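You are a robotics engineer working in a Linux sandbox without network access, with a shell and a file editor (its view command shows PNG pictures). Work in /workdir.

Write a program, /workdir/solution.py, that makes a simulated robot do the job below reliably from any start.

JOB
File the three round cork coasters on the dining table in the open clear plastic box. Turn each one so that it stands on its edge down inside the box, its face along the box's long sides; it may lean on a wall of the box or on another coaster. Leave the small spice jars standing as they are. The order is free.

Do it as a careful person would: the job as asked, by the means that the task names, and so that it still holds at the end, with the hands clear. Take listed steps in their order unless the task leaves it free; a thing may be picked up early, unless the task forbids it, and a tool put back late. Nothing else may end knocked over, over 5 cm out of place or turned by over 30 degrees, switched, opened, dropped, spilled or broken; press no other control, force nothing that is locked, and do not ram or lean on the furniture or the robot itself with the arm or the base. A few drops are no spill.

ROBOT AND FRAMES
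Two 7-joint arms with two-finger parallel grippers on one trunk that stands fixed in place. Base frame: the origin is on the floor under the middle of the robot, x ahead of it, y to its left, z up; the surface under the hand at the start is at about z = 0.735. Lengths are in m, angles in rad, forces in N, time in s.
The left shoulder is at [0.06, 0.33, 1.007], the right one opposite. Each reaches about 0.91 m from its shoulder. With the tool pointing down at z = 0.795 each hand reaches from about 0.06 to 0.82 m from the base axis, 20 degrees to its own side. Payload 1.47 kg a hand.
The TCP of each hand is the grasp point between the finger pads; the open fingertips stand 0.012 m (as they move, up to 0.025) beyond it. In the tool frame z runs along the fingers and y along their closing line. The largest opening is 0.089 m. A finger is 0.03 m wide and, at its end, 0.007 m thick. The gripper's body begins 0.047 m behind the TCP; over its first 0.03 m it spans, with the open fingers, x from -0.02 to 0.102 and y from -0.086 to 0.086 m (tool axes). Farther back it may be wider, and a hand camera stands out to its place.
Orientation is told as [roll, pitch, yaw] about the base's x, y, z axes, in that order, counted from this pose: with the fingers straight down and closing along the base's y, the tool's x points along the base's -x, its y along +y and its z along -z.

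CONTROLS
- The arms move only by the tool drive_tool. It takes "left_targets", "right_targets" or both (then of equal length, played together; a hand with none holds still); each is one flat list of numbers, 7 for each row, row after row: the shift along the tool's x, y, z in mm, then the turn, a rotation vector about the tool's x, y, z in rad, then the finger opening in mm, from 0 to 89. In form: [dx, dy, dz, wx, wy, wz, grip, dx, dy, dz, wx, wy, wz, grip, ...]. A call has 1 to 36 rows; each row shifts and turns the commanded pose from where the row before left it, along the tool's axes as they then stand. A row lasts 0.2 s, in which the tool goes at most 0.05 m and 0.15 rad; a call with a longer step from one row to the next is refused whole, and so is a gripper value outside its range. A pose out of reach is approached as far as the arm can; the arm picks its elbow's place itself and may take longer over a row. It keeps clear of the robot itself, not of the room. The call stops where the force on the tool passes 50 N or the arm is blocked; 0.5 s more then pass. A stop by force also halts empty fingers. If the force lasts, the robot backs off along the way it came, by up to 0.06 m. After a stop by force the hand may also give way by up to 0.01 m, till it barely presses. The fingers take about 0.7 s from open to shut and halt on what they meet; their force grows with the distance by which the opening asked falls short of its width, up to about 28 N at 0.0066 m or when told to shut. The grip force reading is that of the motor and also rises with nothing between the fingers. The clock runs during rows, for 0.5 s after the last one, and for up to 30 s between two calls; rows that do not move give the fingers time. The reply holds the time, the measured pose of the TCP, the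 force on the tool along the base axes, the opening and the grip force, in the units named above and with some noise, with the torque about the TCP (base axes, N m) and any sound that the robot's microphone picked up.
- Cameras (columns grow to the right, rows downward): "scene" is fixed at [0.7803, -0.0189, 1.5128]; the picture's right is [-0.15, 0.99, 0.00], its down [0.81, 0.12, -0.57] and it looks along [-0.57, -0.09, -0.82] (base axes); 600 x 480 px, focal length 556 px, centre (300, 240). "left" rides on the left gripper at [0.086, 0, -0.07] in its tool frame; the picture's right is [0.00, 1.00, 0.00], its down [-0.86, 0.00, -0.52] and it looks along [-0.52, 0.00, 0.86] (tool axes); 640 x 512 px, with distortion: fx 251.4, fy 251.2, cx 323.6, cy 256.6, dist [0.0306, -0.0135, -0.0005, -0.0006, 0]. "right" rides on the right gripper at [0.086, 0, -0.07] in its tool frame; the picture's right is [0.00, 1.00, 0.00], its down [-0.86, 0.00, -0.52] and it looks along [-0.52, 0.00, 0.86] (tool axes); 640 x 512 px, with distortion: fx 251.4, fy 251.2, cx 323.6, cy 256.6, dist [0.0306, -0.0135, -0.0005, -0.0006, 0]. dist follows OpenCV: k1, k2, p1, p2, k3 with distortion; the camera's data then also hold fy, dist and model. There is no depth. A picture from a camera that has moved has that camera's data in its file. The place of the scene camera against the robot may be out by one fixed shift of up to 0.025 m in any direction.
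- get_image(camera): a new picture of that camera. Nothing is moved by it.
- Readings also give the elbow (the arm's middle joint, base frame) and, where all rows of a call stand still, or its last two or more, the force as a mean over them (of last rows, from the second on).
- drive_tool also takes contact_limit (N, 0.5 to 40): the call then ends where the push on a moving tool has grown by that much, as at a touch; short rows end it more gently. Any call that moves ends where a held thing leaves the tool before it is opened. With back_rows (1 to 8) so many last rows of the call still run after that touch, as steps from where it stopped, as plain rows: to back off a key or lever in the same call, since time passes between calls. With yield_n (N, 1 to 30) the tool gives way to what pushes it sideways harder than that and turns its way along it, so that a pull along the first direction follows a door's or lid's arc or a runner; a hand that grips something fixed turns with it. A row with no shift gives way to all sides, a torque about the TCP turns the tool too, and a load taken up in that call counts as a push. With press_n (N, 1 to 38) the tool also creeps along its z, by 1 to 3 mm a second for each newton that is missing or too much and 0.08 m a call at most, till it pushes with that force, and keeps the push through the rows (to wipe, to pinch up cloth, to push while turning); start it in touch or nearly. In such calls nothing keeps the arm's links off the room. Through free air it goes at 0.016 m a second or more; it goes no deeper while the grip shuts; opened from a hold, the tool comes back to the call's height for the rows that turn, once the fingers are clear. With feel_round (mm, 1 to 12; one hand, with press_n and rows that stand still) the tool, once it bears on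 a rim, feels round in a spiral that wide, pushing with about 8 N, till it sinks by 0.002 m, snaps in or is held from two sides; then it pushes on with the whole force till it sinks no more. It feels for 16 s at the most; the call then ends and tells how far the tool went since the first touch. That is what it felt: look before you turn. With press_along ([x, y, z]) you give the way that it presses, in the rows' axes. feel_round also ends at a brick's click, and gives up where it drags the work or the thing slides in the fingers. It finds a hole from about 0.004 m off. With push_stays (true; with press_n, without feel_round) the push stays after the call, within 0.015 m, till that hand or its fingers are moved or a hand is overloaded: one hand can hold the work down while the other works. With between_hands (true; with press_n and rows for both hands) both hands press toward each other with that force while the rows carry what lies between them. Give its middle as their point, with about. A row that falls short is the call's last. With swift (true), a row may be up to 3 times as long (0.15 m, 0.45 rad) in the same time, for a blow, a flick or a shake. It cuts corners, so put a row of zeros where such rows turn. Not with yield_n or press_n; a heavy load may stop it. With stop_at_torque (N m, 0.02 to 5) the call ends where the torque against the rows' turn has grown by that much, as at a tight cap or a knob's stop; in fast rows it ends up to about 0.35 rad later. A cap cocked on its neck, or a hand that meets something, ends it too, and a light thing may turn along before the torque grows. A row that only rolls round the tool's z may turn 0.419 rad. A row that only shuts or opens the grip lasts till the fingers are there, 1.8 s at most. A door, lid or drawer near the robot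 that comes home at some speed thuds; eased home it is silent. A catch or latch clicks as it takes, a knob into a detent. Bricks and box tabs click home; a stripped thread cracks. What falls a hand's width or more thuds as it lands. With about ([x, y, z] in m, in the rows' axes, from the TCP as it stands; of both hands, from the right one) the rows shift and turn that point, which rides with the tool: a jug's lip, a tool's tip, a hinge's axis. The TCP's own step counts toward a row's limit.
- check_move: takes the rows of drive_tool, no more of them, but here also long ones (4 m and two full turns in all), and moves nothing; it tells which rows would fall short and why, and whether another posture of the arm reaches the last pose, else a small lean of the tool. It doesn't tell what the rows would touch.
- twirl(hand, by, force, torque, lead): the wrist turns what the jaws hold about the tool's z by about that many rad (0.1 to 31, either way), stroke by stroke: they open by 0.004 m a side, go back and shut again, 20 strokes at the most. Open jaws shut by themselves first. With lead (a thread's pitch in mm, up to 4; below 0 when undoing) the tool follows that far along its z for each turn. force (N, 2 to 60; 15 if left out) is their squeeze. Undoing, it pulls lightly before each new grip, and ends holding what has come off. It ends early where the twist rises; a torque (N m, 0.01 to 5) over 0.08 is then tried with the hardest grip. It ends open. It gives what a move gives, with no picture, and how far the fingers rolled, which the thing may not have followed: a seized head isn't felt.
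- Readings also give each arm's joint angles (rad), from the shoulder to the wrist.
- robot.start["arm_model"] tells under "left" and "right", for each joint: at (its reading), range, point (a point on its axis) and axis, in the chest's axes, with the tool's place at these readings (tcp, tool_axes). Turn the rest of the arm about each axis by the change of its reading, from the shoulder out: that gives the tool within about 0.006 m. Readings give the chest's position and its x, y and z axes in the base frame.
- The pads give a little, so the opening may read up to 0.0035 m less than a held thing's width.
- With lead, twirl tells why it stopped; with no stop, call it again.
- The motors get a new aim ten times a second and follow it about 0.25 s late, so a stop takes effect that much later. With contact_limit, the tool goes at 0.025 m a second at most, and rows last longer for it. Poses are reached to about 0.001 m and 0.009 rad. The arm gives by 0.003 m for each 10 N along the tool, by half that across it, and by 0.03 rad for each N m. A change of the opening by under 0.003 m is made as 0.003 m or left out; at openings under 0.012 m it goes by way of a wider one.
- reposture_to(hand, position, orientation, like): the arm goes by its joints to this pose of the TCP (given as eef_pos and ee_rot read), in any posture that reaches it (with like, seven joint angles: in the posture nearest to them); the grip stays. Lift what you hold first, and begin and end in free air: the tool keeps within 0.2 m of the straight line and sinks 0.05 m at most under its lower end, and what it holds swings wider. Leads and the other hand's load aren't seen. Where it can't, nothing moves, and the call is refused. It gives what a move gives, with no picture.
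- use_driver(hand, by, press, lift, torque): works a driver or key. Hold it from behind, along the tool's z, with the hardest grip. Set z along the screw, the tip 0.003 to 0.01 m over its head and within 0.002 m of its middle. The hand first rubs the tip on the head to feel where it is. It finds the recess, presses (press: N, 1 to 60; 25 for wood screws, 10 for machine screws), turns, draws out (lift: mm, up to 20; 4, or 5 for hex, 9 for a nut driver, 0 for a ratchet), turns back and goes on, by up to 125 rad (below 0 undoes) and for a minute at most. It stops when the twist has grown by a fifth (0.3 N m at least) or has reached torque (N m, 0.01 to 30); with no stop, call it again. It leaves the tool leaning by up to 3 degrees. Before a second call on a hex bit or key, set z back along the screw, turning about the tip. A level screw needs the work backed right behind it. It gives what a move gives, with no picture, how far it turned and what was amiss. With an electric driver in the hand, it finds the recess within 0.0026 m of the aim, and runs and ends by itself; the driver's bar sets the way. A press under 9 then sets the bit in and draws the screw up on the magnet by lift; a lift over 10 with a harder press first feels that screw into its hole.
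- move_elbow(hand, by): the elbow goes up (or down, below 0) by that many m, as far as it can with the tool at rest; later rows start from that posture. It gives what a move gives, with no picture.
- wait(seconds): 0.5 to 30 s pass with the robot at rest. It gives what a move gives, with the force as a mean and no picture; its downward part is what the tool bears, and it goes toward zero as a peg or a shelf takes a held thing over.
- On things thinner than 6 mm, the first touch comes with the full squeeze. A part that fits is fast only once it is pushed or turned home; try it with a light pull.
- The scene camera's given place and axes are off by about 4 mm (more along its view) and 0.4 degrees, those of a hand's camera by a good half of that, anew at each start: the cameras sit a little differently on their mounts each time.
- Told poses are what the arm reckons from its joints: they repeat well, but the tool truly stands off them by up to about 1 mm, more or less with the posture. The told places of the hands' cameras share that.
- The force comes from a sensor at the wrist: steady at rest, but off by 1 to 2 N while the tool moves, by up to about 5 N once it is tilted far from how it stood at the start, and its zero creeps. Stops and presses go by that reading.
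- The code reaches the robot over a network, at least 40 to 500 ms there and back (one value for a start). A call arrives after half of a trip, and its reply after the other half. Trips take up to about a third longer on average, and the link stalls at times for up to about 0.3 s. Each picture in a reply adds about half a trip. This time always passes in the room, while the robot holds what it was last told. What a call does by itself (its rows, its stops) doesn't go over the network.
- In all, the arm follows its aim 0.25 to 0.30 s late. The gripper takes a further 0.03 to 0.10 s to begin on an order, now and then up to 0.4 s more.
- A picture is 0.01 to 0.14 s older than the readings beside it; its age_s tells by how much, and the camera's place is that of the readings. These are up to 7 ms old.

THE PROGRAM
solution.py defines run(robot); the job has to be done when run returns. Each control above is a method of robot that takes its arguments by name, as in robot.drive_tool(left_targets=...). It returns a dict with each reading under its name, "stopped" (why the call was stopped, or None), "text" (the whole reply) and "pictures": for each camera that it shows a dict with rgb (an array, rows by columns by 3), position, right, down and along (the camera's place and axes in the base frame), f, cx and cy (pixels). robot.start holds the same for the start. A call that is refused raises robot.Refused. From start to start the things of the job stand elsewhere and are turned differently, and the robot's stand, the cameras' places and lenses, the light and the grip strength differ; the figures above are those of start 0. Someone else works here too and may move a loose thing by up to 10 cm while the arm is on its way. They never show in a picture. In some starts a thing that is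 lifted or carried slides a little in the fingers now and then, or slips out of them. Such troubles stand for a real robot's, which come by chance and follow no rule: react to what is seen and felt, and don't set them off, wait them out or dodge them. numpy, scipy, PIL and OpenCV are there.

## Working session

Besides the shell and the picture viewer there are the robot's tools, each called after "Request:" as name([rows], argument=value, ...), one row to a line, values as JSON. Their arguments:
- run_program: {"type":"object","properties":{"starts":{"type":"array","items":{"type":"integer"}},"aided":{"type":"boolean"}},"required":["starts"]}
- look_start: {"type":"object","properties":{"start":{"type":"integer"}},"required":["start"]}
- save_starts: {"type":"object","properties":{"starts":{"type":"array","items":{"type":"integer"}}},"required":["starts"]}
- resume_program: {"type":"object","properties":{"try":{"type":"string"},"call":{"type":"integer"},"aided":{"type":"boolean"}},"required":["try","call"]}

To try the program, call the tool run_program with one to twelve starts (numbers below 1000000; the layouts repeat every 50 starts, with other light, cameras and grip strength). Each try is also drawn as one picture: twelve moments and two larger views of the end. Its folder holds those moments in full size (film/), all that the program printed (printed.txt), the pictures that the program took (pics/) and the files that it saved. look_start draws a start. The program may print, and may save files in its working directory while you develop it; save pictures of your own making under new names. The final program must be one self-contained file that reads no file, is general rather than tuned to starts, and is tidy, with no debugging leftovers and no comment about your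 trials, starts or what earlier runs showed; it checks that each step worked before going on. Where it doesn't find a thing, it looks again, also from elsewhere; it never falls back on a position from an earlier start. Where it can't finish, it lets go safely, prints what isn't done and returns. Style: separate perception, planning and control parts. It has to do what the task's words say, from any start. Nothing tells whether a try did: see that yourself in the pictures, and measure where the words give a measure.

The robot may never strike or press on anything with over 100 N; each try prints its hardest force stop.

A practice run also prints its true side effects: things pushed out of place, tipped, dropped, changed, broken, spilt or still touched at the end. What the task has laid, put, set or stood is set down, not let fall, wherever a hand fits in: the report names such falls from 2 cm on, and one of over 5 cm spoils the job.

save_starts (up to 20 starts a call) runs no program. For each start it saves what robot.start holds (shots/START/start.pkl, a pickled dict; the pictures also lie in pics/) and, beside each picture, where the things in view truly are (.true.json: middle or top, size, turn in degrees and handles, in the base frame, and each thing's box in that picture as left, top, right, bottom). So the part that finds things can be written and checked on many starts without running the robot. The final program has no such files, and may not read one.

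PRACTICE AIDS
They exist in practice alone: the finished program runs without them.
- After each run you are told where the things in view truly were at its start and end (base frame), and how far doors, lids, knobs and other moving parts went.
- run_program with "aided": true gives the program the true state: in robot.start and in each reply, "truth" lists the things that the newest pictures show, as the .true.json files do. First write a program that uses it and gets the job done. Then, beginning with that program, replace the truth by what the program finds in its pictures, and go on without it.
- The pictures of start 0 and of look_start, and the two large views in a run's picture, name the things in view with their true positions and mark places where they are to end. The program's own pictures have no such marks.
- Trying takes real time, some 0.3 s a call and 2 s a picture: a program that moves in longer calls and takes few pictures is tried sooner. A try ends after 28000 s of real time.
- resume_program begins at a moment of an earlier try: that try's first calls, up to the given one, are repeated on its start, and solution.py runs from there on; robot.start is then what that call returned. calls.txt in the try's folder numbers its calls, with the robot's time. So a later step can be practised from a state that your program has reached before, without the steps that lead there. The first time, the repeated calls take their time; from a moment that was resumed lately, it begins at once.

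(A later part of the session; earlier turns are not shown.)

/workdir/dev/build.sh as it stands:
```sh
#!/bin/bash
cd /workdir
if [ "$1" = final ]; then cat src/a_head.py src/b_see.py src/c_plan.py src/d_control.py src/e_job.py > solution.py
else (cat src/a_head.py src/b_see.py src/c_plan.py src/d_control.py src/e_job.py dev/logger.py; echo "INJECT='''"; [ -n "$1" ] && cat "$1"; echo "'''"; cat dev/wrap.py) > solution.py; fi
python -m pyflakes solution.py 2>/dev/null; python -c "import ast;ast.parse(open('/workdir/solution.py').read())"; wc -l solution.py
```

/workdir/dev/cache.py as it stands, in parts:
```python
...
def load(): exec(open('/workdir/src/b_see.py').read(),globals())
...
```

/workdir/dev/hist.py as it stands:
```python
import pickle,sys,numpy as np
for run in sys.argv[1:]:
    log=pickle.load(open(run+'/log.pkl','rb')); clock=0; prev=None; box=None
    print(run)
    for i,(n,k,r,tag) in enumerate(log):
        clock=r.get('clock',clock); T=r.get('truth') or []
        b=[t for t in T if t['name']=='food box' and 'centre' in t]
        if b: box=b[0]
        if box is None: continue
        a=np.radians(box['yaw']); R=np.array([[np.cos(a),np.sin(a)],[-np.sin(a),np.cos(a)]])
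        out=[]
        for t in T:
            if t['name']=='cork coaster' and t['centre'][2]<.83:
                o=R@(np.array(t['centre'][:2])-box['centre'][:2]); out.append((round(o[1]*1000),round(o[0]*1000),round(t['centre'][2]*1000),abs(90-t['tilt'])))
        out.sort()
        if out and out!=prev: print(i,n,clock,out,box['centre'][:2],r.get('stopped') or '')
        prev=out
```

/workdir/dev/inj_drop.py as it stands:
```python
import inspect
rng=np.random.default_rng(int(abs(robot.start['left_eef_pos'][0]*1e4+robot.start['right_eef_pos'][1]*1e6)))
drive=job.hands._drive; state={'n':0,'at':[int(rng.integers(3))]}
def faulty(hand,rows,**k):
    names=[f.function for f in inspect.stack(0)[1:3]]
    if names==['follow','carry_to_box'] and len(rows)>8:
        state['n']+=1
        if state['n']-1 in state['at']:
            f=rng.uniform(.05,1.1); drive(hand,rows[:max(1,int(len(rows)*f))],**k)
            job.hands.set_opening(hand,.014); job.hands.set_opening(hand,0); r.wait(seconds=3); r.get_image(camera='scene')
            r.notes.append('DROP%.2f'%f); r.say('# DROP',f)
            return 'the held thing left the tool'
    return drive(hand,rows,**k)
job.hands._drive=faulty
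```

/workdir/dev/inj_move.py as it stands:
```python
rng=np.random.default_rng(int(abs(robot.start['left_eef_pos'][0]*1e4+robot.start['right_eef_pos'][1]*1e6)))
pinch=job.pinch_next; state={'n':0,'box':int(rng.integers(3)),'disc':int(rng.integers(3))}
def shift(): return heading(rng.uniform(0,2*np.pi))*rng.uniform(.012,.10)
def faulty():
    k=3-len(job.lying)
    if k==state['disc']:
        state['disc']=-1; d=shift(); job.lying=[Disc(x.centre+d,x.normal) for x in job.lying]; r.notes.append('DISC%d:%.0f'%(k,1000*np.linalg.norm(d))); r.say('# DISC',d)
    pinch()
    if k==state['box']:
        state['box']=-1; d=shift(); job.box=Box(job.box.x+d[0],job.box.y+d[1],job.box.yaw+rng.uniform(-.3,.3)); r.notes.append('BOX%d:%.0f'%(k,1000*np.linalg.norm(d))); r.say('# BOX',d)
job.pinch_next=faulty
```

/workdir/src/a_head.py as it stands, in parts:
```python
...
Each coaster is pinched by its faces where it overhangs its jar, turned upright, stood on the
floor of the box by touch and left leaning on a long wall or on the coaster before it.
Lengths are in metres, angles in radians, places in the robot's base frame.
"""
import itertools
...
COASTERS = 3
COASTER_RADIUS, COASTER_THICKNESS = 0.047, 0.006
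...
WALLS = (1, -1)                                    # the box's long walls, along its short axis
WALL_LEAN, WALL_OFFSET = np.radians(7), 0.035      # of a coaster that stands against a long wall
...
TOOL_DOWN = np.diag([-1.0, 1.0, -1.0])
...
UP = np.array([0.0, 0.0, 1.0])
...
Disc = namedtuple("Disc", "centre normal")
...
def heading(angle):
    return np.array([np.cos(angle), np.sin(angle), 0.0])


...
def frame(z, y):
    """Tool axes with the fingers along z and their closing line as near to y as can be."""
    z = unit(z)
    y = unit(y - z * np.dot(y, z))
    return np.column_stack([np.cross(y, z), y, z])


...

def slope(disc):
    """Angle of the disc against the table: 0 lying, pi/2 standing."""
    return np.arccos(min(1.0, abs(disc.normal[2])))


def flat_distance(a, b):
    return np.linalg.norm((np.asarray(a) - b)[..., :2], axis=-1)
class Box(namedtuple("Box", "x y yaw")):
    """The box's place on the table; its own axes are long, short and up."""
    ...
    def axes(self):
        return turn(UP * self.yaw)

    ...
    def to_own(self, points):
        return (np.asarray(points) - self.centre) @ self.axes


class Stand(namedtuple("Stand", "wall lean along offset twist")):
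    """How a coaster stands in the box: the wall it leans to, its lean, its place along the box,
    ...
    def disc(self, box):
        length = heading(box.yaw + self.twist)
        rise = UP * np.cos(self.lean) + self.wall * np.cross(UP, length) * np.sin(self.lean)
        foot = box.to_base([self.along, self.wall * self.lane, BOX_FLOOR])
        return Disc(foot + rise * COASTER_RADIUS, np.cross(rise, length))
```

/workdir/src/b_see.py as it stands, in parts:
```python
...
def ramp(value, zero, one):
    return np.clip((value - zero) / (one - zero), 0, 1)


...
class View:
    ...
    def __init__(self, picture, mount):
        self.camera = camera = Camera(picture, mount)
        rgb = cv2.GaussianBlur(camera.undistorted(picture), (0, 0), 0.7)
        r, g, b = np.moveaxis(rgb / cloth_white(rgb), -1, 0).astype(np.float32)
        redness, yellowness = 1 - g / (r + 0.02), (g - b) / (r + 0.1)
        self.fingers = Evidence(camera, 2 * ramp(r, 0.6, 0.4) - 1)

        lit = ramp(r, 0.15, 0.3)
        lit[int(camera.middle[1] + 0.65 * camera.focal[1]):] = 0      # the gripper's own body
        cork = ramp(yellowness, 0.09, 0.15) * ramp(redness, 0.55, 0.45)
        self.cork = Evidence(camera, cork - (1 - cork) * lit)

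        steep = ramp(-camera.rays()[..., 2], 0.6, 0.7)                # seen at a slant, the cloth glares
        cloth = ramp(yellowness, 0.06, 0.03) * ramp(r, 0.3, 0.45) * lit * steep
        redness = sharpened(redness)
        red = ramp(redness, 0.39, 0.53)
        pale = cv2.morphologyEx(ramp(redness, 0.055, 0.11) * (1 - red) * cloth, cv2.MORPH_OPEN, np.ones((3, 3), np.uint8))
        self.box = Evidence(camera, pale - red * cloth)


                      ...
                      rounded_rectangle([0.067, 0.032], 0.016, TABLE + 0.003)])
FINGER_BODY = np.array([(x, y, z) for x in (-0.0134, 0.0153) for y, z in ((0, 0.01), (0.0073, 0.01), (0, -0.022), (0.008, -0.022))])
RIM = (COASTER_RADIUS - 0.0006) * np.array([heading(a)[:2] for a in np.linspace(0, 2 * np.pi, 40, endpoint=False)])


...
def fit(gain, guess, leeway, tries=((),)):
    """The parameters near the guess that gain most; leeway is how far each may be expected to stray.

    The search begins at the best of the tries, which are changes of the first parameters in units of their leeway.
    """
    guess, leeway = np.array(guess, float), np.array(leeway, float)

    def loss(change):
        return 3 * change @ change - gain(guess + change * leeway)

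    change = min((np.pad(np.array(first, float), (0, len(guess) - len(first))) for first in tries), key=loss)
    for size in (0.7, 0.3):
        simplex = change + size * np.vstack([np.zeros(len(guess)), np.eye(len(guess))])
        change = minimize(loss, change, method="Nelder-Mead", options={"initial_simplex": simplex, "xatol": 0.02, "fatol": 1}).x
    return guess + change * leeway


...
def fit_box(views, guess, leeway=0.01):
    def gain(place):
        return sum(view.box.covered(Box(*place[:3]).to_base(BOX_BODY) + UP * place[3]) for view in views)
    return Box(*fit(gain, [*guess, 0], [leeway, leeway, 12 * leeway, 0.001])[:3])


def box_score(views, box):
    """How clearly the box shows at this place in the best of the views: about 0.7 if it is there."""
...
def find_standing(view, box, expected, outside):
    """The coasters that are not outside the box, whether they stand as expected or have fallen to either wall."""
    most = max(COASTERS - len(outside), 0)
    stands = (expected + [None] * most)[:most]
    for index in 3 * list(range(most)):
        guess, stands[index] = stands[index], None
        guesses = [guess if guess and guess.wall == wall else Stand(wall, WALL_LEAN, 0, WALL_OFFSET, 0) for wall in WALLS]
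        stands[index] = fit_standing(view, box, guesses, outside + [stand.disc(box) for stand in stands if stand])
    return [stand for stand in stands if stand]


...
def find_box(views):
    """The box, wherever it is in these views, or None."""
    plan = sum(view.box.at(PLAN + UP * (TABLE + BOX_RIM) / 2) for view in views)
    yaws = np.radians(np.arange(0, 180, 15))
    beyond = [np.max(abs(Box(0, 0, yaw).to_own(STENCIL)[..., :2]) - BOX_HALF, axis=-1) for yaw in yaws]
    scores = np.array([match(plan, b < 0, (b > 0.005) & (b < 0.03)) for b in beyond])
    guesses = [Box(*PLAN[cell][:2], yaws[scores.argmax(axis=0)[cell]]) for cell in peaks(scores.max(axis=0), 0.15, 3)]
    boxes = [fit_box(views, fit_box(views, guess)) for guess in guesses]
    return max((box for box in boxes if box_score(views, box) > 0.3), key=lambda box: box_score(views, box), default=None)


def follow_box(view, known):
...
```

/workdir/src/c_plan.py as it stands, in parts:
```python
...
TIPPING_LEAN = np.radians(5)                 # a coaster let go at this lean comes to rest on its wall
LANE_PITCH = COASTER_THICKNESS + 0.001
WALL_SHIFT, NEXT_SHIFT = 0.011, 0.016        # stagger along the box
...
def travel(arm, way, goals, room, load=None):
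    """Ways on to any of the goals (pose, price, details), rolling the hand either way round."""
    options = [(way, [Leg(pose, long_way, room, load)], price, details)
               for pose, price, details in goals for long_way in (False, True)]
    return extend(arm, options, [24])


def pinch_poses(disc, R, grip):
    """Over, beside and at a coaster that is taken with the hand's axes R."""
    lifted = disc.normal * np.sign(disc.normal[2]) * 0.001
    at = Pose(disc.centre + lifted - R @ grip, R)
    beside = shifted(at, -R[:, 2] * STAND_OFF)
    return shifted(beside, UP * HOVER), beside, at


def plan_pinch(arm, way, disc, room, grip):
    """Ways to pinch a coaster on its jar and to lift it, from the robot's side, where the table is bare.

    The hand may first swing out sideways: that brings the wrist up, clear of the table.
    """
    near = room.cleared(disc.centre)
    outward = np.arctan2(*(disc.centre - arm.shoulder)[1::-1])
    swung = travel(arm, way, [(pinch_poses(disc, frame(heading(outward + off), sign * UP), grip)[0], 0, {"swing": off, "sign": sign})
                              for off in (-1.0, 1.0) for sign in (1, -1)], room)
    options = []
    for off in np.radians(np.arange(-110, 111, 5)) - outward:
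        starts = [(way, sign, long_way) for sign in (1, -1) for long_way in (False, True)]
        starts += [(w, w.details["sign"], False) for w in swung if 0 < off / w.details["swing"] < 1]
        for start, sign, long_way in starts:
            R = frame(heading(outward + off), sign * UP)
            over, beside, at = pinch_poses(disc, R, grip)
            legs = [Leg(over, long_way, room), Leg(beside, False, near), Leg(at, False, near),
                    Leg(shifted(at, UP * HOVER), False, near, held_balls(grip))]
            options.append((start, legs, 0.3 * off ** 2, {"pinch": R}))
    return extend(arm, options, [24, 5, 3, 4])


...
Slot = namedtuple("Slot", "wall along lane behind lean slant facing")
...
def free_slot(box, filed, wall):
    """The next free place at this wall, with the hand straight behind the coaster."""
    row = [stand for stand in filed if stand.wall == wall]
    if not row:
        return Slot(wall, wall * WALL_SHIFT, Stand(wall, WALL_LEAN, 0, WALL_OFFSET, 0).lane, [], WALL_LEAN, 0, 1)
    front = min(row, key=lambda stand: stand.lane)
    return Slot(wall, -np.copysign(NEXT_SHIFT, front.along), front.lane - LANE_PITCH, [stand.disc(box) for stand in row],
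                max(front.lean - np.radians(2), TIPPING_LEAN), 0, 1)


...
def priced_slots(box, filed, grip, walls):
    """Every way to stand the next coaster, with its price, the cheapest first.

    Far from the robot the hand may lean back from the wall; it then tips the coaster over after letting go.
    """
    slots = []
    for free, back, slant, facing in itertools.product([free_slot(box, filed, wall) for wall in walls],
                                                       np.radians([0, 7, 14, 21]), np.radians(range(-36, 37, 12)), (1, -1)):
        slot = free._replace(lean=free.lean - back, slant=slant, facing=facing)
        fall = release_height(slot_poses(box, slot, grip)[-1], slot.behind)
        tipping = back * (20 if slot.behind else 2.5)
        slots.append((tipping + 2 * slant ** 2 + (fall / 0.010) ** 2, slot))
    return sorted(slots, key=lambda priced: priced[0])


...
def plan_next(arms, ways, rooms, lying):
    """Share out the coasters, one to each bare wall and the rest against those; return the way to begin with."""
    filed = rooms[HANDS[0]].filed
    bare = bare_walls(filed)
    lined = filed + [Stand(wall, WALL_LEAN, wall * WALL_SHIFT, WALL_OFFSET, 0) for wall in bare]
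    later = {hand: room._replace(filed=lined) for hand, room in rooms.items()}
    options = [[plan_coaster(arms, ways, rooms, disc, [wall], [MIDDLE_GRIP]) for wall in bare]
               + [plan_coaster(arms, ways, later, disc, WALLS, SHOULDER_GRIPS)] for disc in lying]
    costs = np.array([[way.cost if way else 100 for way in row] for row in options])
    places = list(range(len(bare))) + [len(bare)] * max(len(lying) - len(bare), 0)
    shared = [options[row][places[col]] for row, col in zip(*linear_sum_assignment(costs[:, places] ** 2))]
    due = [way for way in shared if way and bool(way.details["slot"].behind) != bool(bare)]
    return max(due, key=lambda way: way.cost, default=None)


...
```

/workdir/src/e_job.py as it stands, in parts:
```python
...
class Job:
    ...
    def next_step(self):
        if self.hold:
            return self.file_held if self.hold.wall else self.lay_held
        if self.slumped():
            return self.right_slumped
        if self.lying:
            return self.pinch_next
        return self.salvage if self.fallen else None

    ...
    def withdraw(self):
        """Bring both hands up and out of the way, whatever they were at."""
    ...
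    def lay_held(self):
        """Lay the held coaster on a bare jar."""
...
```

```bash
cd /workdir && python - <<'EOF'
def sub(p,pairs):
    s=open(p).read()
    for a,b in pairs:
        assert s.count(a)==1,(p,a)
        s=s.replace(a,b)
    open(p,'w').write(s)
sub('src/b_see.py',[
('''        pale = cv2.morphologyEx(ramp(redness, 0.055, 0.11) * (1 - red) * cloth, cv2.MORPH_OPEN, np.ones((3, 3), np.uint8))
''','''        pale = ramp(redness, 0.055, 0.11) * (1 - red) * cloth
        pale = cv2.morphologyEx(pale, cv2.MORPH_OPEN, np.ones((3, 3), np.uint8))
'''),
('''FINGER_BODY = np.array([(x, y, z) for x in (-0.0134, 0.0153) for y, z in ((0, 0.01), (0.0073, 0.01), (0, -0.022), (0.008, -0.022))])
''','''FINGER_BODY = np.array([(x, y, z) for x in (-0.0134, 0.0153)
                        for y, z in ((0, 0.01), (0.0073, 0.01), (0, -0.022), (0.008, -0.022))])
'''),
('''        change = minimize(loss, change, method="Nelder-Mead", options={"initial_simplex": simplex, "xatol": 0.02, "fatol": 1}).x
''','''        options = {"initial_simplex": simplex, "xatol": 0.02, "fatol": 1}
        change = minimize(loss, change, method="Nelder-Mead", options=options).x
'''),
('''        guesses = [guess if guess and guess.wall == wall else Stand(wall, WALL_LEAN, 0, WALL_OFFSET, 0) for wall in WALLS]
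''','''        guesses = [guess if guess and guess.wall == wall else wall_stand(wall, 0) for wall in WALLS]
'''),
('''    boxes = [fit_box(views, fit_box(views, guess)) for guess in guesses]
    return max((box for box in boxes if box_score(views, box) > 0.3), key=lambda box: box_score(views, box), default=None)
''','''    boxes = [fit_box(views, fit_box(views, guess)) for guess in guesses]
    best = max(boxes, key=lambda box: box_score(views, box), default=None)
    return best if best and box_score(views, best) > 0.3 else None
'''),
])
sub('src/a_head.py',[
('''        return Disc(foot + rise * COASTER_RADIUS, np.cross(rise, length))
''','''        return Disc(foot + rise * COASTER_RADIUS, np.cross(rise, length))


def wall_stand(wall, along):
    """How a coaster stands that leans on this long wall itself."""
    return Stand(wall, WALL_LEAN, along, WALL_OFFSET, 0)
'''),
('''def slope(disc):
    """Angle of the disc against the table: 0 lying, pi/2 standing."""
    return np.arccos(min(1.0, abs(disc.normal[2])))


''',''),
('''floor of the box by touch and left leaning on a long wall or on the coaster before it.
''','''floor of the box by touch and left leaning on a long wall or on the coaster before it.
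One that has slumped in the box is swung upright; one on the table goes back on a jar first.
'''),
])
sub('src/c_plan.py',[
('''    swung = travel(arm, way, [(pinch_poses(disc, frame(heading(outward + off), sign * UP), grip)[0], 0, {"swing": off, "sign": sign})
                              for off in (-1.0, 1.0) for sign in (1, -1)], room)
''','''    swings = [(pinch_poses(disc, frame(heading(outward + off), sign * UP), grip)[0], 0, {"swing": off, "sign": sign})
              for off in (-1.0, 1.0) for sign in (1, -1)]
    swung = travel(arm, way, swings, room)
'''),
('''        return Slot(wall, wall * WALL_SHIFT, Stand(wall, WALL_LEAN, 0, WALL_OFFSET, 0).lane, [], WALL_LEAN, 0, 1)
    front = min(row, key=lambda stand: stand.lane)
    return Slot(wall, -np.copysign(NEXT_SHIFT, front.along), front.lane - LANE_PITCH, [stand.disc(box) for stand in row],
                max(front.lean - np.radians(2), TIPPING_LEAN), 0, 1)
''','''        return Slot(wall, wall * WALL_SHIFT, wall_stand(wall, 0).lane, [], WALL_LEAN, 0, 1)
    front = min(row, key=lambda stand: stand.lane)
    return Slot(wall, -np.copysign(NEXT_SHIFT, front.along), front.lane - LANE_PITCH,
                [stand.disc(box) for stand in row], max(front.lean - np.radians(2), TIPPING_LEAN), 0, 1)
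'''),
('''    slots = []
    for free, back, slant, facing in itertools.product([free_slot(box, filed, wall) for wall in walls],
                                                       np.radians([0, 7, 14, 21]), np.radians(range(-36, 37, 12)), (1, -1)):
''','''    slots, backs, slants = [], np.radians([0, 7, 14, 21]), np.radians(range(-36, 37, 12))
    for wall, back, slant, facing in itertools.product(walls, backs, slants, (1, -1)):
        free = free_slot(box, filed, wall)
'''),
("[Stand(wall, WALL_LEAN, wall * WALL_SHIFT, WALL_OFFSET, 0) for wall in bare]","[wall_stand(wall, wall * WALL_SHIFT) for wall in bare]"),
])
sub('src/e_job.py',[
('''        if self.hold:
            try:
                self.lay_held()
            except Setback as setback:
                print(f"A coaster could not be put down: {setback}.")
                self.withdraw()
''','''        """Put down what is still held, and tell how the job stands."""
        for _ in range(COASTERS):
            try:
                if self.hold:
                    self.lay_held()
            except Setback as setback:
                print(f"A coaster could not be put down: {setback}.")
                self.withdraw()
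'''),
])
EOF
grep -n "slope(" src/*.py; dev/build.sh final; awk 'length>120{print FILENAME": "FNR": "length": "$0}' src/*.py; dev/build.sh dev/inj_move.py
```

```text
1305 solution.py
1386 solution.py
```

Request:
run_program(starts=[10,14,19,20], aided=true)

```text
start 10: the program ran to its end; ended at 229 s after 90 calls; force stops 0; side effects: none; picture: runs/034_start10/film.png
truly, at the start (base frame, m): cork coaster middle [0.42, -0.05, 0.834], turned 90.0 degrees; food box top [0.646, 0.019, 0.739], turned 137.0 degrees; cork coaster middle [0.5, 0.13, 0.834], turned 90.0 degrees; cork coaster middle [0.5, -0.25, 0.834], turned 90.0 degrees; spice jar middle [0.5, 0.13, 0.781], turned 90.0 degrees; spice jar middle [0.5, -0.25, 0.781], turned 90.0 degrees; spice jar middle [0.42, -0.05, 0.781], turned 90.0 degrees; food box middle [0.646, 0.019, 0.765], turned 137.0 degrees
truly, at the end (base frame, m): cork coaster middle [0.635, -0.009, 0.785], turned -3.0 degrees; food box top [0.646, 0.018, 0.739], turned 137.0 degrees; cork coaster middle [0.674, 0.038, 0.785], turned -2.0 degrees; cork coaster middle [0.619, -0.003, 0.785], turned -29.0 degrees; lid middle [0.5, -0.25, 0.823], turned 90.0 degrees; spice jar middle [0.5, -0.25, 0.781], turned 90.0 degrees; autumn mug middle [0.638, -0.539, 0.788], turned -130.0 degrees; lid middle [0.5, 0.13, 0.823], turned 90.0 degrees; spice jar middle [0.5, 0.13, 0.781], turned 90.0 degrees; oilcloth clip middle [0.282, -0.63, 0.723], turned 90.0 degrees; lid middle [0.42, -0.05, 0.823], turned 90.0 degrees; plastic tub middle [0.495, -0.76, 0.805], turned 90.0 degrees
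Setback: the coaster is not where it was.
Setback: the box is not where it was.
All coasters stand in the box.
DISC0:27 r:l7 l:l7 BOX2:77 r:l5 seen [7, 7, 7] t 228.9

start 14: the program ran to its end; ended at 220 s after 93 calls; force stops 0; side effects: none; picture: runs/034_start14/film.png
truly, at the start (base frame, m): cork coaster middle [0.37, 0.0, 0.834], turned 90.0 degrees; food box top [0.629, 0.15, 0.739], turned -81.0 degrees; cork coaster middle [0.45, 0.18, 0.834], turned 90.0 degrees; cork coaster middle [0.45, -0.2, 0.834], turned 90.0 degrees; spice jar middle [0.45, -0.2, 0.781], turned 90.0 degrees; spice jar middle [0.45, 0.18, 0.781], turned 90.0 degrees; spice jar middle [0.37, 0.0, 0.781], turned 90.0 degrees; food box middle [0.629, 0.15, 0.765], turned -81.0 degrees
truly, at the end (base frame, m): cork coaster middle [0.652, 0.172, 0.786], turned 40.0 degrees; food box top [0.629, 0.15, 0.739], turned -80.0 degrees; cork coaster middle [0.663, 0.149, 0.785], turned -38.0 degrees; cork coaster middle [0.595, 0.151, 0.785], turned -37.0 degrees; lid middle [0.45, -0.2, 0.823], turned 90.0 degrees; lid middle [0.45, 0.18, 0.823], turned 90.0 degrees; autumn mug middle [0.588, -0.489, 0.788], turned -130.0 degrees; spice jar middle [0.45, -0.2, 0.781], turned 90.0 degrees; spice jar middle [0.45, 0.18, 0.781], turned 90.0 degrees; plastic tub middle [0.445, -0.71, 0.805], turned 90.0 degrees
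Setback: the coaster is not where it was.
Setback: the box is not where it was.
All coasters stand in the box.
r:l7 DISC1:17 l:l7 BOX2:26 l:l6 seen [8, 9, 8] t 219.3

start 19: the program ran to its end; ended at 253 s after 96 calls; force stops 0; side effects: none; picture: runs/034_start19/film.png
truly, at the start (base frame, m): cork coaster middle [0.37, 0.0, 0.834], turned 90.0 degrees; food box top [0.608, 0.15, 0.739], turned -131.0 degrees; cork coaster middle [0.45, 0.18, 0.834], turned 90.0 degrees; cork coaster middle [0.45, -0.2, 0.834], turned 90.0 degrees; spice jar middle [0.45, -0.2, 0.781], turned 90.0 degrees; spice jar middle [0.37, 0.0, 0.781], turned 90.0 degrees; spice jar middle [0.45, 0.18, 0.781], turned 90.0 degrees; food box middle [0.608, 0.15, 0.765], turned -131.0 degrees; round trivet middle [0.772, -0.139, 0.739], turned 90.0 degrees
truly, at the end (base frame, m): cork coaster middle [0.587, 0.176, 0.785], turned 33.0 degrees; food box top [0.608, 0.15, 0.739], turned -130.0 degrees; cork coaster middle [0.64, 0.146, 0.786], turned 42.0 degrees; cork coaster middle [0.628, 0.121, 0.786], turned 59.0 degrees; plastic box lid middle [0.625, -0.625, 0.988], turned 130.0 degrees; lid middle [0.45, -0.2, 0.823], turned 90.0 degrees; autumn mug middle [0.588, -0.489, 0.788], turned -130.0 degrees; lid middle [0.45, 0.18, 0.823], turned 90.0 degrees; spice jar middle [0.45, -0.2, 0.781], turned 90.0 degrees; spice jar middle [0.45, 0.18, 0.781], turned 90.0 degrees; plastic tub middle [0.445, -0.71, 0.805], turned 90.0 degrees; oilcloth clip middle [0.232, -0.58, 0.723], turned 90.0 degrees; steel roasting pan middle [0.71, -0.725, 0.937], turned 130.0 degrees; food box middle [0.608, 0.15, 0.765], turned -130.0 degrees
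Setback: the box is not where it was.
Setback: the coaster is not where it was.
All coasters stand in the box.
BOX0:46 r:l7 r:l7 DISC2:23 l:l5 seen [8, 8, 7] t 252.4

start 20: the program ran to its end; ended at 244 s after 97 calls; force stops 0; side effects: none; picture: runs/034_start20/film.png
truly, at the start (base frame, m): cork coaster middle [0.37, 0.0, 0.834], turned 90.0 degrees; food box top [0.604, 0.145, 0.739], turned 174.0 degrees; cork coaster middle [0.45, 0.18, 0.834], turned 90.0 degrees; cork coaster middle [0.45, -0.2, 0.834], turned 90.0 degrees; spice jar middle [0.45, 0.18, 0.781], turned 90.0 degrees; spice jar middle [0.45, -0.2, 0.781], turned 90.0 degrees; spice jar middle [0.37, 0.0, 0.781], turned 90.0 degrees; food box middle [0.604, 0.145, 0.765], turned 174.0 degrees
truly, at the end (base frame, m): cork coaster middle [0.618, 0.176, 0.785], turned -23.0 degrees; food box top [0.603, 0.145, 0.739], turned 174.0 degrees; cork coaster middle [0.588, 0.171, 0.785], turned 164.0 degrees; cork coaster middle [0.591, 0.112, 0.785], turned 7.0 degrees; lid middle [0.45, -0.2, 0.823], turned 90.0 degrees; autumn mug middle [0.588, -0.489, 0.788], turned -130.0 degrees; lid middle [0.45, 0.18, 0.823], turned 90.0 degrees; spice jar middle [0.45, -0.2, 0.781], turned 90.0 degrees; spice jar middle [0.45, 0.18, 0.781], turned 90.0 degrees; plastic tub middle [0.445, -0.71, 0.805], turned 90.0 degrees; oilcloth clip middle [0.232, -0.58, 0.723], turned 90.0 degrees; food box middle [0.603, 0.145, 0.765], turned 174.0 degrees
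Setback: the box is not where it was.
Setback: the coaster is not where it was.
All coasters stand in the box.
BOX0:36 r:l7 DISC1:93 r:l-7 l:l5 seen [5, 7, 6] t 243.2
```

```bash
cd /workdir && dev/build.sh dev/inj_drop.py
```

```text
1389 solution.py
```

Request:
run_program(starts=[21,22,26,30,34,35,5,9], aided=true)

```text
start 21: the program ran to its end; ended at 310 s after 139 calls; force stops 0; side effects: coaster was dropped, not set down; picture: runs/035_start21/film.png
truly, at the start (base frame, m): cork coaster middle [0.37, 0.0, 0.834], turned 90.0 degrees; food box top [0.552, 0.088, 0.739], turned -95.0 degrees; cork coaster middle [0.45, 0.18, 0.834], turned 90.0 degrees; cork coaster middle [0.45, -0.2, 0.834], turned 90.0 degrees; spice jar middle [0.45, 0.18, 0.781], turned 90.0 degrees; spice jar middle [0.45, -0.2, 0.781], turned 90.0 degrees; food box middle [0.552, 0.088, 0.765], turned -95.0 degrees; spice jar middle [0.37, 0.0, 0.781], turned 90.0 degrees; autumn mug middle [0.588, -0.489, 0.788], turned -130.0 degrees; oilcloth clip middle [0.739, 0.583, 0.723], turned 90.0 degrees
truly, at the end (base frame, m): cork coaster middle [0.525, 0.071, 0.786], turned -89.0 degrees; food box top [0.553, 0.087, 0.739], turned -94.0 degrees; cork coaster middle [0.52, 0.099, 0.786], turned -116.0 degrees; cork coaster middle [0.586, 0.078, 0.785], turned -110.0 degrees; lid middle [0.45, -0.2, 0.823], turned 90.0 degrees; lid middle [0.45, 0.18, 0.823], turned 90.0 degrees; autumn mug middle [0.588, -0.489, 0.788], turned -130.0 degrees; spice jar middle [0.45, -0.2, 0.781], turned 90.0 degrees; spice jar middle [0.45, 0.18, 0.781], turned 90.0 degrees; oilcloth clip middle [0.232, -0.58, 0.723], turned 90.0 degrees
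Setback: the right hand was stopped: the held thing left the tool.
Setback: the left hand was stopped: stopped in row 5 (left hand): the held thing left the tool; the commanded pose is now the measured one.
All coasters stand in the box.
r:l7 l:l7 DROP0.51 salvage salvage lay_held r:l6 seen [8, 9, 7] t 309.9

start 22: the program ran to its end; ended at 218 s after 95 calls; force stops 0; side effects: none; picture: runs/035_start22/film.png
truly, at the start (base frame, m): cork coaster middle [0.37, 0.0, 0.834], turned 90.0 degrees; food box top [0.707, 0.103, 0.739], turned 89.0 degrees; cork coaster middle [0.45, 0.18, 0.834], turned 90.0 degrees; cork coaster middle [0.45, -0.2, 0.834], turned 90.0 degrees; spice jar middle [0.45, -0.2, 0.781], turned 90.0 degrees; spice jar middle [0.45, 0.18, 0.781], turned 90.0 degrees; spice jar middle [0.37, 0.0, 0.781], turned 90.0 degrees; food box middle [0.707, 0.103, 0.765], turned 89.0 degrees; autumn mug middle [0.588, -0.489, 0.788], turned -130.0 degrees; round trivet middle [0.772, -0.139, 0.739], turned 90.0 degrees
truly, at the end (base frame, m): cork coaster middle [0.673, 0.116, 0.785], turned -127.0 degrees; food box top [0.706, 0.105, 0.739], turned 89.0 degrees; cork coaster middle [0.739, 0.097, 0.785], turned -47.0 degrees; cork coaster middle [0.682, 0.101, 0.786], turned 13.0 degrees; plastic box lid middle [0.625, -0.625, 0.988], turned 130.0 degrees; lid middle [0.45, -0.2, 0.823], turned 90.0 degrees; autumn mug middle [0.588, -0.489, 0.788], turned -130.0 degrees; lid middle [0.45, 0.18, 0.823], turned 90.0 degrees; spice jar middle [0.45, -0.2, 0.781], turned 90.0 degrees; spice jar middle [0.45, 0.18, 0.781], turned 90.0 degrees; plastic tub middle [0.445, -0.71, 0.805], turned 90.0 degrees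; steel roasting pan middle [0.71, -0.725, 0.937], turned 130.0 degrees
Setback: the right hand was stopped: the held thing left the tool.
Not done: only 2 of 3 coasters are seen to stand upright in the box.
l:l-7 l:l7 DROP1.07 seen [11, 8] t 217.7

start 26: the program ran to its end; ended at 345 s after 155 calls; force stops 0; side effects: none; picture: runs/035_start26/film.png
truly, at the start (base frame, m): cork coaster middle [0.37, 0.0, 0.834], turned 90.0 degrees; food box top [0.461, -0.019, 0.739], turned -86.0 degrees; cork coaster middle [0.45, 0.18, 0.834], turned 90.0 degrees; cork coaster middle [0.45, -0.2, 0.834], turned 90.0 degrees; spice jar middle [0.45, 0.18, 0.781], turned 90.0 degrees; spice jar middle [0.45, -0.2, 0.781], turned 90.0 degrees; spice jar middle [0.37, 0.0, 0.781], turned 90.0 degrees; food box middle [0.461, -0.019, 0.765], turned -86.0 degrees; autumn mug middle [0.588, -0.489, 0.788], turned -130.0 degrees; round trivet middle [0.772, -0.139, 0.739], turned 90.0 degrees
truly, at the end (base frame, m): cork coaster middle [0.37, 0.0, 0.834], turned 90.0 degrees; food box top [0.459, -0.019, 0.739], turned -86.0 degrees; cork coaster middle [0.462, -0.011, 0.77], turned -30.0 degrees; cork coaster middle [0.45, -0.2, 0.834], turned 90.0 degrees; autumn mug middle [0.588, -0.489, 0.788], turned -130.0 degrees; lid middle [0.45, 0.18, 0.823], turned 90.0 degrees; spice jar middle [0.45, -0.2, 0.781], turned 90.0 degrees; spice jar middle [0.45, 0.18, 0.781], turned 90.0 degrees; plastic tub middle [0.445, -0.71, 0.805], turned 90.0 degrees; oilcloth clip middle [0.232, -0.58, 0.723], turned 90.0 degrees
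Setback: the left hand was stopped: the held thing left the tool.
Setback: a coaster stays slumped.
Setback: a coaster stays slumped.
Setback: a coaster stays slumped.
Setback: a coaster stays slumped.
Setback: no hand has a way to a slumped coaster.
Setback: no hand has a way to a slumped coaster.
Setback: no hand has a way to a slumped coaster.
Not done: only 0 of 3 coasters are seen to stand upright in the box.
DROP1.05 seen [49] t 344.8

start 30: the program ran to its end; ended at 277 s after 107 calls; force stops 0; side effects: none; picture: runs/035_start30/film.png
truly, at the start (base frame, m): cork coaster middle [0.37, 0.05, 0.834], turned 90.0 degrees; food box top [0.729, 0.151, 0.739], turned 9.0 degrees; cork coaster middle [0.45, 0.23, 0.834], turned 90.0 degrees; cork coaster middle [0.45, -0.15, 0.834], turned 90.0 degrees; spice jar middle [0.45, -0.15, 0.781], turned 90.0 degrees; spice jar middle [0.45, 0.23, 0.781], turned 90.0 degrees; spice jar middle [0.37, 0.05, 0.781], turned 90.0 degrees; food box middle [0.729, 0.151, 0.765], turned 9.0 degrees; round trivet middle [0.772, -0.089, 0.739], turned 90.0 degrees; autumn mug middle [0.588, -0.439, 0.788], turned -130.0 degrees
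truly, at the end (base frame, m): cork coaster middle [0.732, 0.117, 0.785], turned 24.0 degrees; food box top [0.73, 0.151, 0.739], turned 10.0 degrees; cork coaster middle [0.733, 0.186, 0.785], turned -178.0 degrees; cork coaster middle [0.71, 0.175, 0.785], turned -6.0 degrees; lid middle [0.45, 0.23, 0.823], turned 90.0 degrees; autumn mug middle [0.588, -0.439, 0.788], turned -130.0 degrees; spice jar middle [0.45, 0.23, 0.781], turned 90.0 degrees; lid middle [0.45, -0.15, 0.823], turned 90.0 degrees; plastic tub middle [0.445, -0.66, 0.805], turned 90.0 degrees; spice jar middle [0.45, -0.15, 0.781], turned 90.0 degrees; oilcloth clip middle [0.232, -0.53, 0.723], turned 90.0 degrees; lid middle [0.37, 0.05, 0.823], turned 90.0 degrees; copper roasting pan middle [0.71, -0.675, 0.859], turned 130.0 degrees
Setback: the right hand was stopped: the held thing left the tool.
All coasters stand in the box.
DROP0.35 r:l7 l:l7 salvage lay_held l:l5 seen [8, 8, 7] t 277.0

start 34: the program ran to its end; ended at 297 s after 109 calls; force stops 0; side effects: none; picture: runs/035_start34/film.png
truly, at the start (base frame, m): cork coaster middle [0.42, 0.05, 0.834], turned 90.0 degrees; food box top [0.721, 0.137, 0.739], turned -95.0 degrees; cork coaster middle [0.5, 0.23, 0.834], turned 90.0 degrees; cork coaster middle [0.5, -0.15, 0.834], turned 90.0 degrees; spice jar middle [0.5, -0.15, 0.781], turned 90.0 degrees; spice jar middle [0.5, 0.23, 0.781], turned 90.0 degrees; spice jar middle [0.42, 0.05, 0.781], turned 90.0 degrees; food box middle [0.721, 0.137, 0.765], turned -95.0 degrees; autumn mug middle [0.638, -0.439, 0.788], turned -130.0 degrees
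truly, at the end (base frame, m): cork coaster middle [0.693, 0.123, 0.785], turned -50.0 degrees; food box top [0.72, 0.139, 0.739], turned -95.0 degrees; cork coaster middle [0.753, 0.127, 0.785], turned -81.0 degrees; cork coaster middle [0.688, 0.151, 0.786], turned -6.0 degrees; lid middle [0.5, 0.23, 0.823], turned 90.0 degrees; spice jar middle [0.5, 0.23, 0.781], turned 90.0 degrees; autumn mug middle [0.638, -0.439, 0.788], turned -130.0 degrees; lid middle [0.5, -0.15, 0.823], turned 90.0 degrees; oilcloth clip middle [0.282, -0.53, 0.723], turned 90.0 degrees; spice jar middle [0.5, -0.15, 0.781], turned 90.0 degrees; lid middle [0.42, 0.05, 0.823], turned 90.0 degrees
Setback: the left hand was stopped: the held thing left the tool.
All coasters stand in the box.
l:l-7 r:l7 DROP0.54 salvage lay_held l:l6 seen [8, 8, 6] t 296.4

start 35: the program ran to its end; ended at 279 s after 109 calls; force stops 0; side effects: none; picture: runs/035_start35/film.png
truly, at the start (base frame, m): cork coaster middle [0.37, -0.05, 0.834], turned 90.0 degrees; food box top [0.669, 0.034, 0.739], turned -86.0 degrees; cork coaster middle [0.45, 0.13, 0.834], turned 90.0 degrees; cork coaster middle [0.45, -0.25, 0.834], turned 90.0 degrees; spice jar middle [0.45, 0.13, 0.781], turned 90.0 degrees; spice jar middle [0.45, -0.25, 0.781], turned 90.0 degrees; spice jar middle [0.37, -0.05, 0.781], turned 90.0 degrees; food box middle [0.669, 0.034, 0.765], turned -86.0 degrees
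truly, at the end (base frame, m): cork coaster middle [0.638, 0.038, 0.785], turned 51.0 degrees; food box top [0.672, 0.035, 0.739], turned -86.0 degrees; cork coaster middle [0.706, 0.028, 0.785], turned -43.0 degrees; cork coaster middle [0.697, 0.054, 0.786], turned -88.0 degrees; lid middle [0.45, -0.25, 0.823], turned 90.0 degrees; spice jar middle [0.45, -0.25, 0.781], turned 90.0 degrees; autumn mug middle [0.588, -0.539, 0.788], turned -130.0 degrees; lid middle [0.45, 0.13, 0.823], turned 90.0 degrees; spice jar middle [0.45, 0.13, 0.781], turned 90.0 degrees; plastic tub middle [0.445, -0.76, 0.805], turned 90.0 degrees; oilcloth clip middle [0.232, -0.63, 0.723], turned 90.0 degrees; lid middle [0.37, -0.05, 0.823], turned 90.0 degrees
Setback: the right hand was stopped: the held thing left the tool.
All coasters stand in the box.
l:l0 DROP1.00 r:l7 salvage lay_held l:l5 seen [7, 8, 8] t 278.4

start 5: the program ran to its end; ended at 250 s after 103 calls; force stops 0; side effects: none; picture: runs/035_start5/film.png
truly, at the start (base frame, m): cork coaster middle [0.37, -0.05, 0.834], turned 90.0 degrees; food box top [0.644, 0.039, 0.739], turned -86.0 degrees; cork coaster middle [0.45, 0.13, 0.834], turned 90.0 degrees; cork coaster middle [0.45, -0.25, 0.834], turned 90.0 degrees; spice jar middle [0.45, 0.13, 0.781], turned 90.0 degrees; spice jar middle [0.45, -0.25, 0.781], turned 90.0 degrees; spice jar middle [0.37, -0.05, 0.781], turned 90.0 degrees; food box middle [0.644, 0.039, 0.765], turned -86.0 degrees; autumn mug middle [0.588, -0.539, 0.788], turned -130.0 degrees
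truly, at the end (base frame, m): cork coaster middle [0.679, 0.032, 0.785], turned 57.0 degrees; food box top [0.645, 0.04, 0.739], turned -85.0 degrees; cork coaster middle [0.669, 0.061, 0.785], turned -98.0 degrees; cork coaster middle [0.611, 0.047, 0.785], turned -70.0 degrees; lid middle [0.45, -0.25, 0.823], turned 90.0 degrees; spice jar middle [0.45, -0.25, 0.781], turned 90.0 degrees; autumn mug middle [0.588, -0.539, 0.788], turned -130.0 degrees; lid middle [0.45, 0.131, 0.823], turned 90.0 degrees; spice jar middle [0.45, 0.131, 0.781], turned 90.0 degrees; plastic tub middle [0.445, -0.76, 0.805], turned 90.0 degrees; lid middle [0.37, -0.05, 0.823], turned 90.0 degrees
Setback: the left hand was stopped: the held thing left the tool.
All coasters stand in the box.
DROP0.10 l:l7 r:l7 salvage lay_held l:l5 seen [7, 7, 7] t 249.3

start 9: the program ran to its end; ended at 262 s after 108 calls; force stops 0; side effects: none; picture: runs/035_start9/film.png
truly, at the start (base frame, m): cork coaster middle [0.37, 0.0, 0.834], turned 90.0 degrees; food box top [0.662, 0.178, 0.739], turned 69.0 degrees; cork coaster middle [0.45, 0.18, 0.834], turned 90.0 degrees; cork coaster middle [0.45, -0.2, 0.834], turned 90.0 degrees; spice jar middle [0.45, -0.2, 0.781], turned 90.0 degrees; spice jar middle [0.37, 0.0, 0.781], turned 90.0 degrees; spice jar middle [0.45, 0.18, 0.781], turned 90.0 degrees; food box middle [0.662, 0.178, 0.765], turned 69.0 degrees; oilcloth clip middle [0.739, 0.583, 0.723], turned 90.0 degrees; round trivet middle [0.772, -0.139, 0.739], turned 90.0 degrees; autumn mug middle [0.588, -0.489, 0.788], turned -130.0 degrees
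truly, at the end (base frame, m): cork coaster middle [0.632, 0.174, 0.785], turned 29.0 degrees; food box top [0.662, 0.181, 0.739], turned 69.0 degrees; cork coaster middle [0.688, 0.158, 0.785], turned -102.0 degrees; cork coaster middle [0.635, 0.203, 0.786], turned -24.0 degrees; lid middle [0.45, -0.2, 0.823], turned 90.0 degrees; lid middle [0.45, 0.18, 0.823], turned 90.0 degrees; autumn mug middle [0.588, -0.489, 0.788], turned -130.0 degrees; spice jar middle [0.45, -0.2, 0.781], turned 90.0 degrees; spice jar middle [0.45, 0.18, 0.781], turned 90.0 degrees; oilcloth clip middle [0.232, -0.58, 0.723], turned 90.0 degrees
Setback: the right hand was stopped: the held thing left the tool.
All coasters stand in the box.
r:l7 l:l0 DROP0.18 salvage lay_held r:l5 seen [8, 5, 8] t 261.4
```

```bash
cd /workdir; python dev/hist.py runs/035_start26 | cut -c1-120 | head -20; grep '^# check' runs/035_start26/trace.txt | head -9; cat > dev/t26.py <<'EOF'
exec(open('/workdir/dev/data.py').read())
import sys
log=pickle.load(open(sys.argv[1]+'/log.pkl','rb'))
for i,(n,k,r,tag) in enumerate(log):
    b=[t for t in r.get('truth') or [] if t['name']=='food box' and 'centre' in t]
    if b: box=Box(*b[0]['centre'][:2],np.radians(b[0]['yaw']))
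    if 'right_slumped/move' in tag and n=='drive_tool':
        h='left' if 'left_targets' in k else 'right'
        R=Rotation.from_euler('xyz',r[h+'_ee_rot']).as_matrix()@TOOL_DOWN; p=np.array(r[h+'_eef_pos'])
        print(i,h,(box.to_own(p+R[:,2]*.025)*1000).round(1),(box.axes.T@R[:,2]).round(2),(box.axes.T@R[:,0]).round(2))
EOF
python dev/t26.py runs/035_start26 | head -12
```

```text
runs/035_start26
16 drive_tool 47.6 [(27, -8, 781, 29)] [0.461, -0.019] 
17 drive_tool 48.8 [(24, -8, 779, 33)] [0.461, -0.019] 
18 wait 52.4 [(10, -8, 772, 46)] [0.461, -0.019] 
36 drive_tool 91.6 [(8, -8, 771, 48)] [0.461, -0.019] 
60 drive_tool 145.7 [(5, -8, 770, 50)] [0.461, -0.019] 
84 drive_tool 199.5 [(3, -8, 770, 50)] [0.461, -0.019] 
108 drive_tool 249.3 [(4, -8, 770, 50)] [0.459, -0.019] 
# check box err 1 -1 0.1 [[-1.0, 0.787, 0.009, 0.034, -0.023]]
# check box err 0 -1 -0.4 [[-1.0, 0.813, 0.008, 0.033, -0.02]]
# check box err 0 -1 0.1 [[-1.0, 0.811, 0.009, 0.033, -0.024]]
# check box err 1 -1 -1.1 [[-1.0, 0.844, 0.008, 0.033, -0.003]]
# check box err 1 -1 -0.4 [[-1.0, 0.842, 0.009, 0.033, -0.012]]
# check box err -0 -1 -1.2 [[-1.0, 0.851, 0.008, 0.033, -0.003]]
# check box err 1 -1 0.3 [[-1.0, 0.85, 0.009, 0.033, -0.025]]
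# check box err 0 -1 -0.1 [[-1.0, 0.849, 0.009, 0.033, -0.023]]
# check box err 0 -1 -0.9 [[-1.0, 0.853, 0.008, 0.033, -0.005]]
35 right [-13.4  76.2 822.8] [-0.44 -0.13 -0.89] [-0.    0.99 -0.15]
36 right [-12.5  18.6 821.3] [-0.44 -0.13 -0.89] [ 0.    0.99 -0.15]
37 right [-12.5 -15.5 819.9] [-0.44 -0.13 -0.89] [ 0.    0.99 -0.15]
38 right [-14.2  73.3 926. ] [-0.44 -0.13 -0.89] [-0.    0.99 -0.15]
59 right [-12.6  74.7 822.3] [-0.44 -0.14 -0.89] [-0.    0.99 -0.15]
60 right [-12.7  10.  820.4] [-0.45 -0.13 -0.88] [-0.    0.99 -0.15]
61 right [-13.2 -17.2 819.8] [-0.45 -0.13 -0.88] [-0.    0.99 -0.15]
62 right [-14.9  72.6 924.7] [-0.44 -0.13 -0.89] [-0.    0.99 -0.15]
83 right [-11.7  72.2 820.2] [-0.45 -0.13 -0.88] [ 0.    0.99 -0.15]
84 right [-13.4   9.1 819.9] [-0.45 -0.13 -0.88] [ 0.01  0.99 -0.15]
85 right [-13.8 -16.2 819.9] [-0.45 -0.13 -0.88] [ 0.01  0.99 -0.15]
86 right [-13.8  68.6 922.7] [-0.44 -0.13 -0.89] [ 0.01  0.99 -0.15]
```

```bash
cd /workdir && ls && cat dev/build.sh && wc -l src/*.py && cat dev/inj_res.py
```

```text
dev
pics
runs
shots
solution.py
src
start0
#!/bin/bash
cd /workdir
if [ "$1" = final ]; then cat src/a_head.py src/b_see.py src/c_plan.py src/d_control.py src/e_job.py > solution.py
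else (cat src/a_head.py src/b_see.py src/c_plan.py src/d_control.py src/e_job.py dev/logger.py; echo "INJECT='''"; [ -n "$1" ] && cat "$1"; echo "'''"; cat dev/wrap.py) > solution.py; fi
python -m pyflakes solution.py 2>/dev/null; python -c "import ast;ast.parse(open('/workdir/solution.py').read())"; wc -l solution.py
  121 src/a_head.py
  314 src/b_see.py
  445 src/c_plan.py
   94 src/d_control.py
  331 src/e_job.py
 1305 total
SRC='020_start27 020_start28 020_start29 020_start33 021_start28'
import builtins
job.run.__func__.__globals__['MOST_SETBACKS']=3
```

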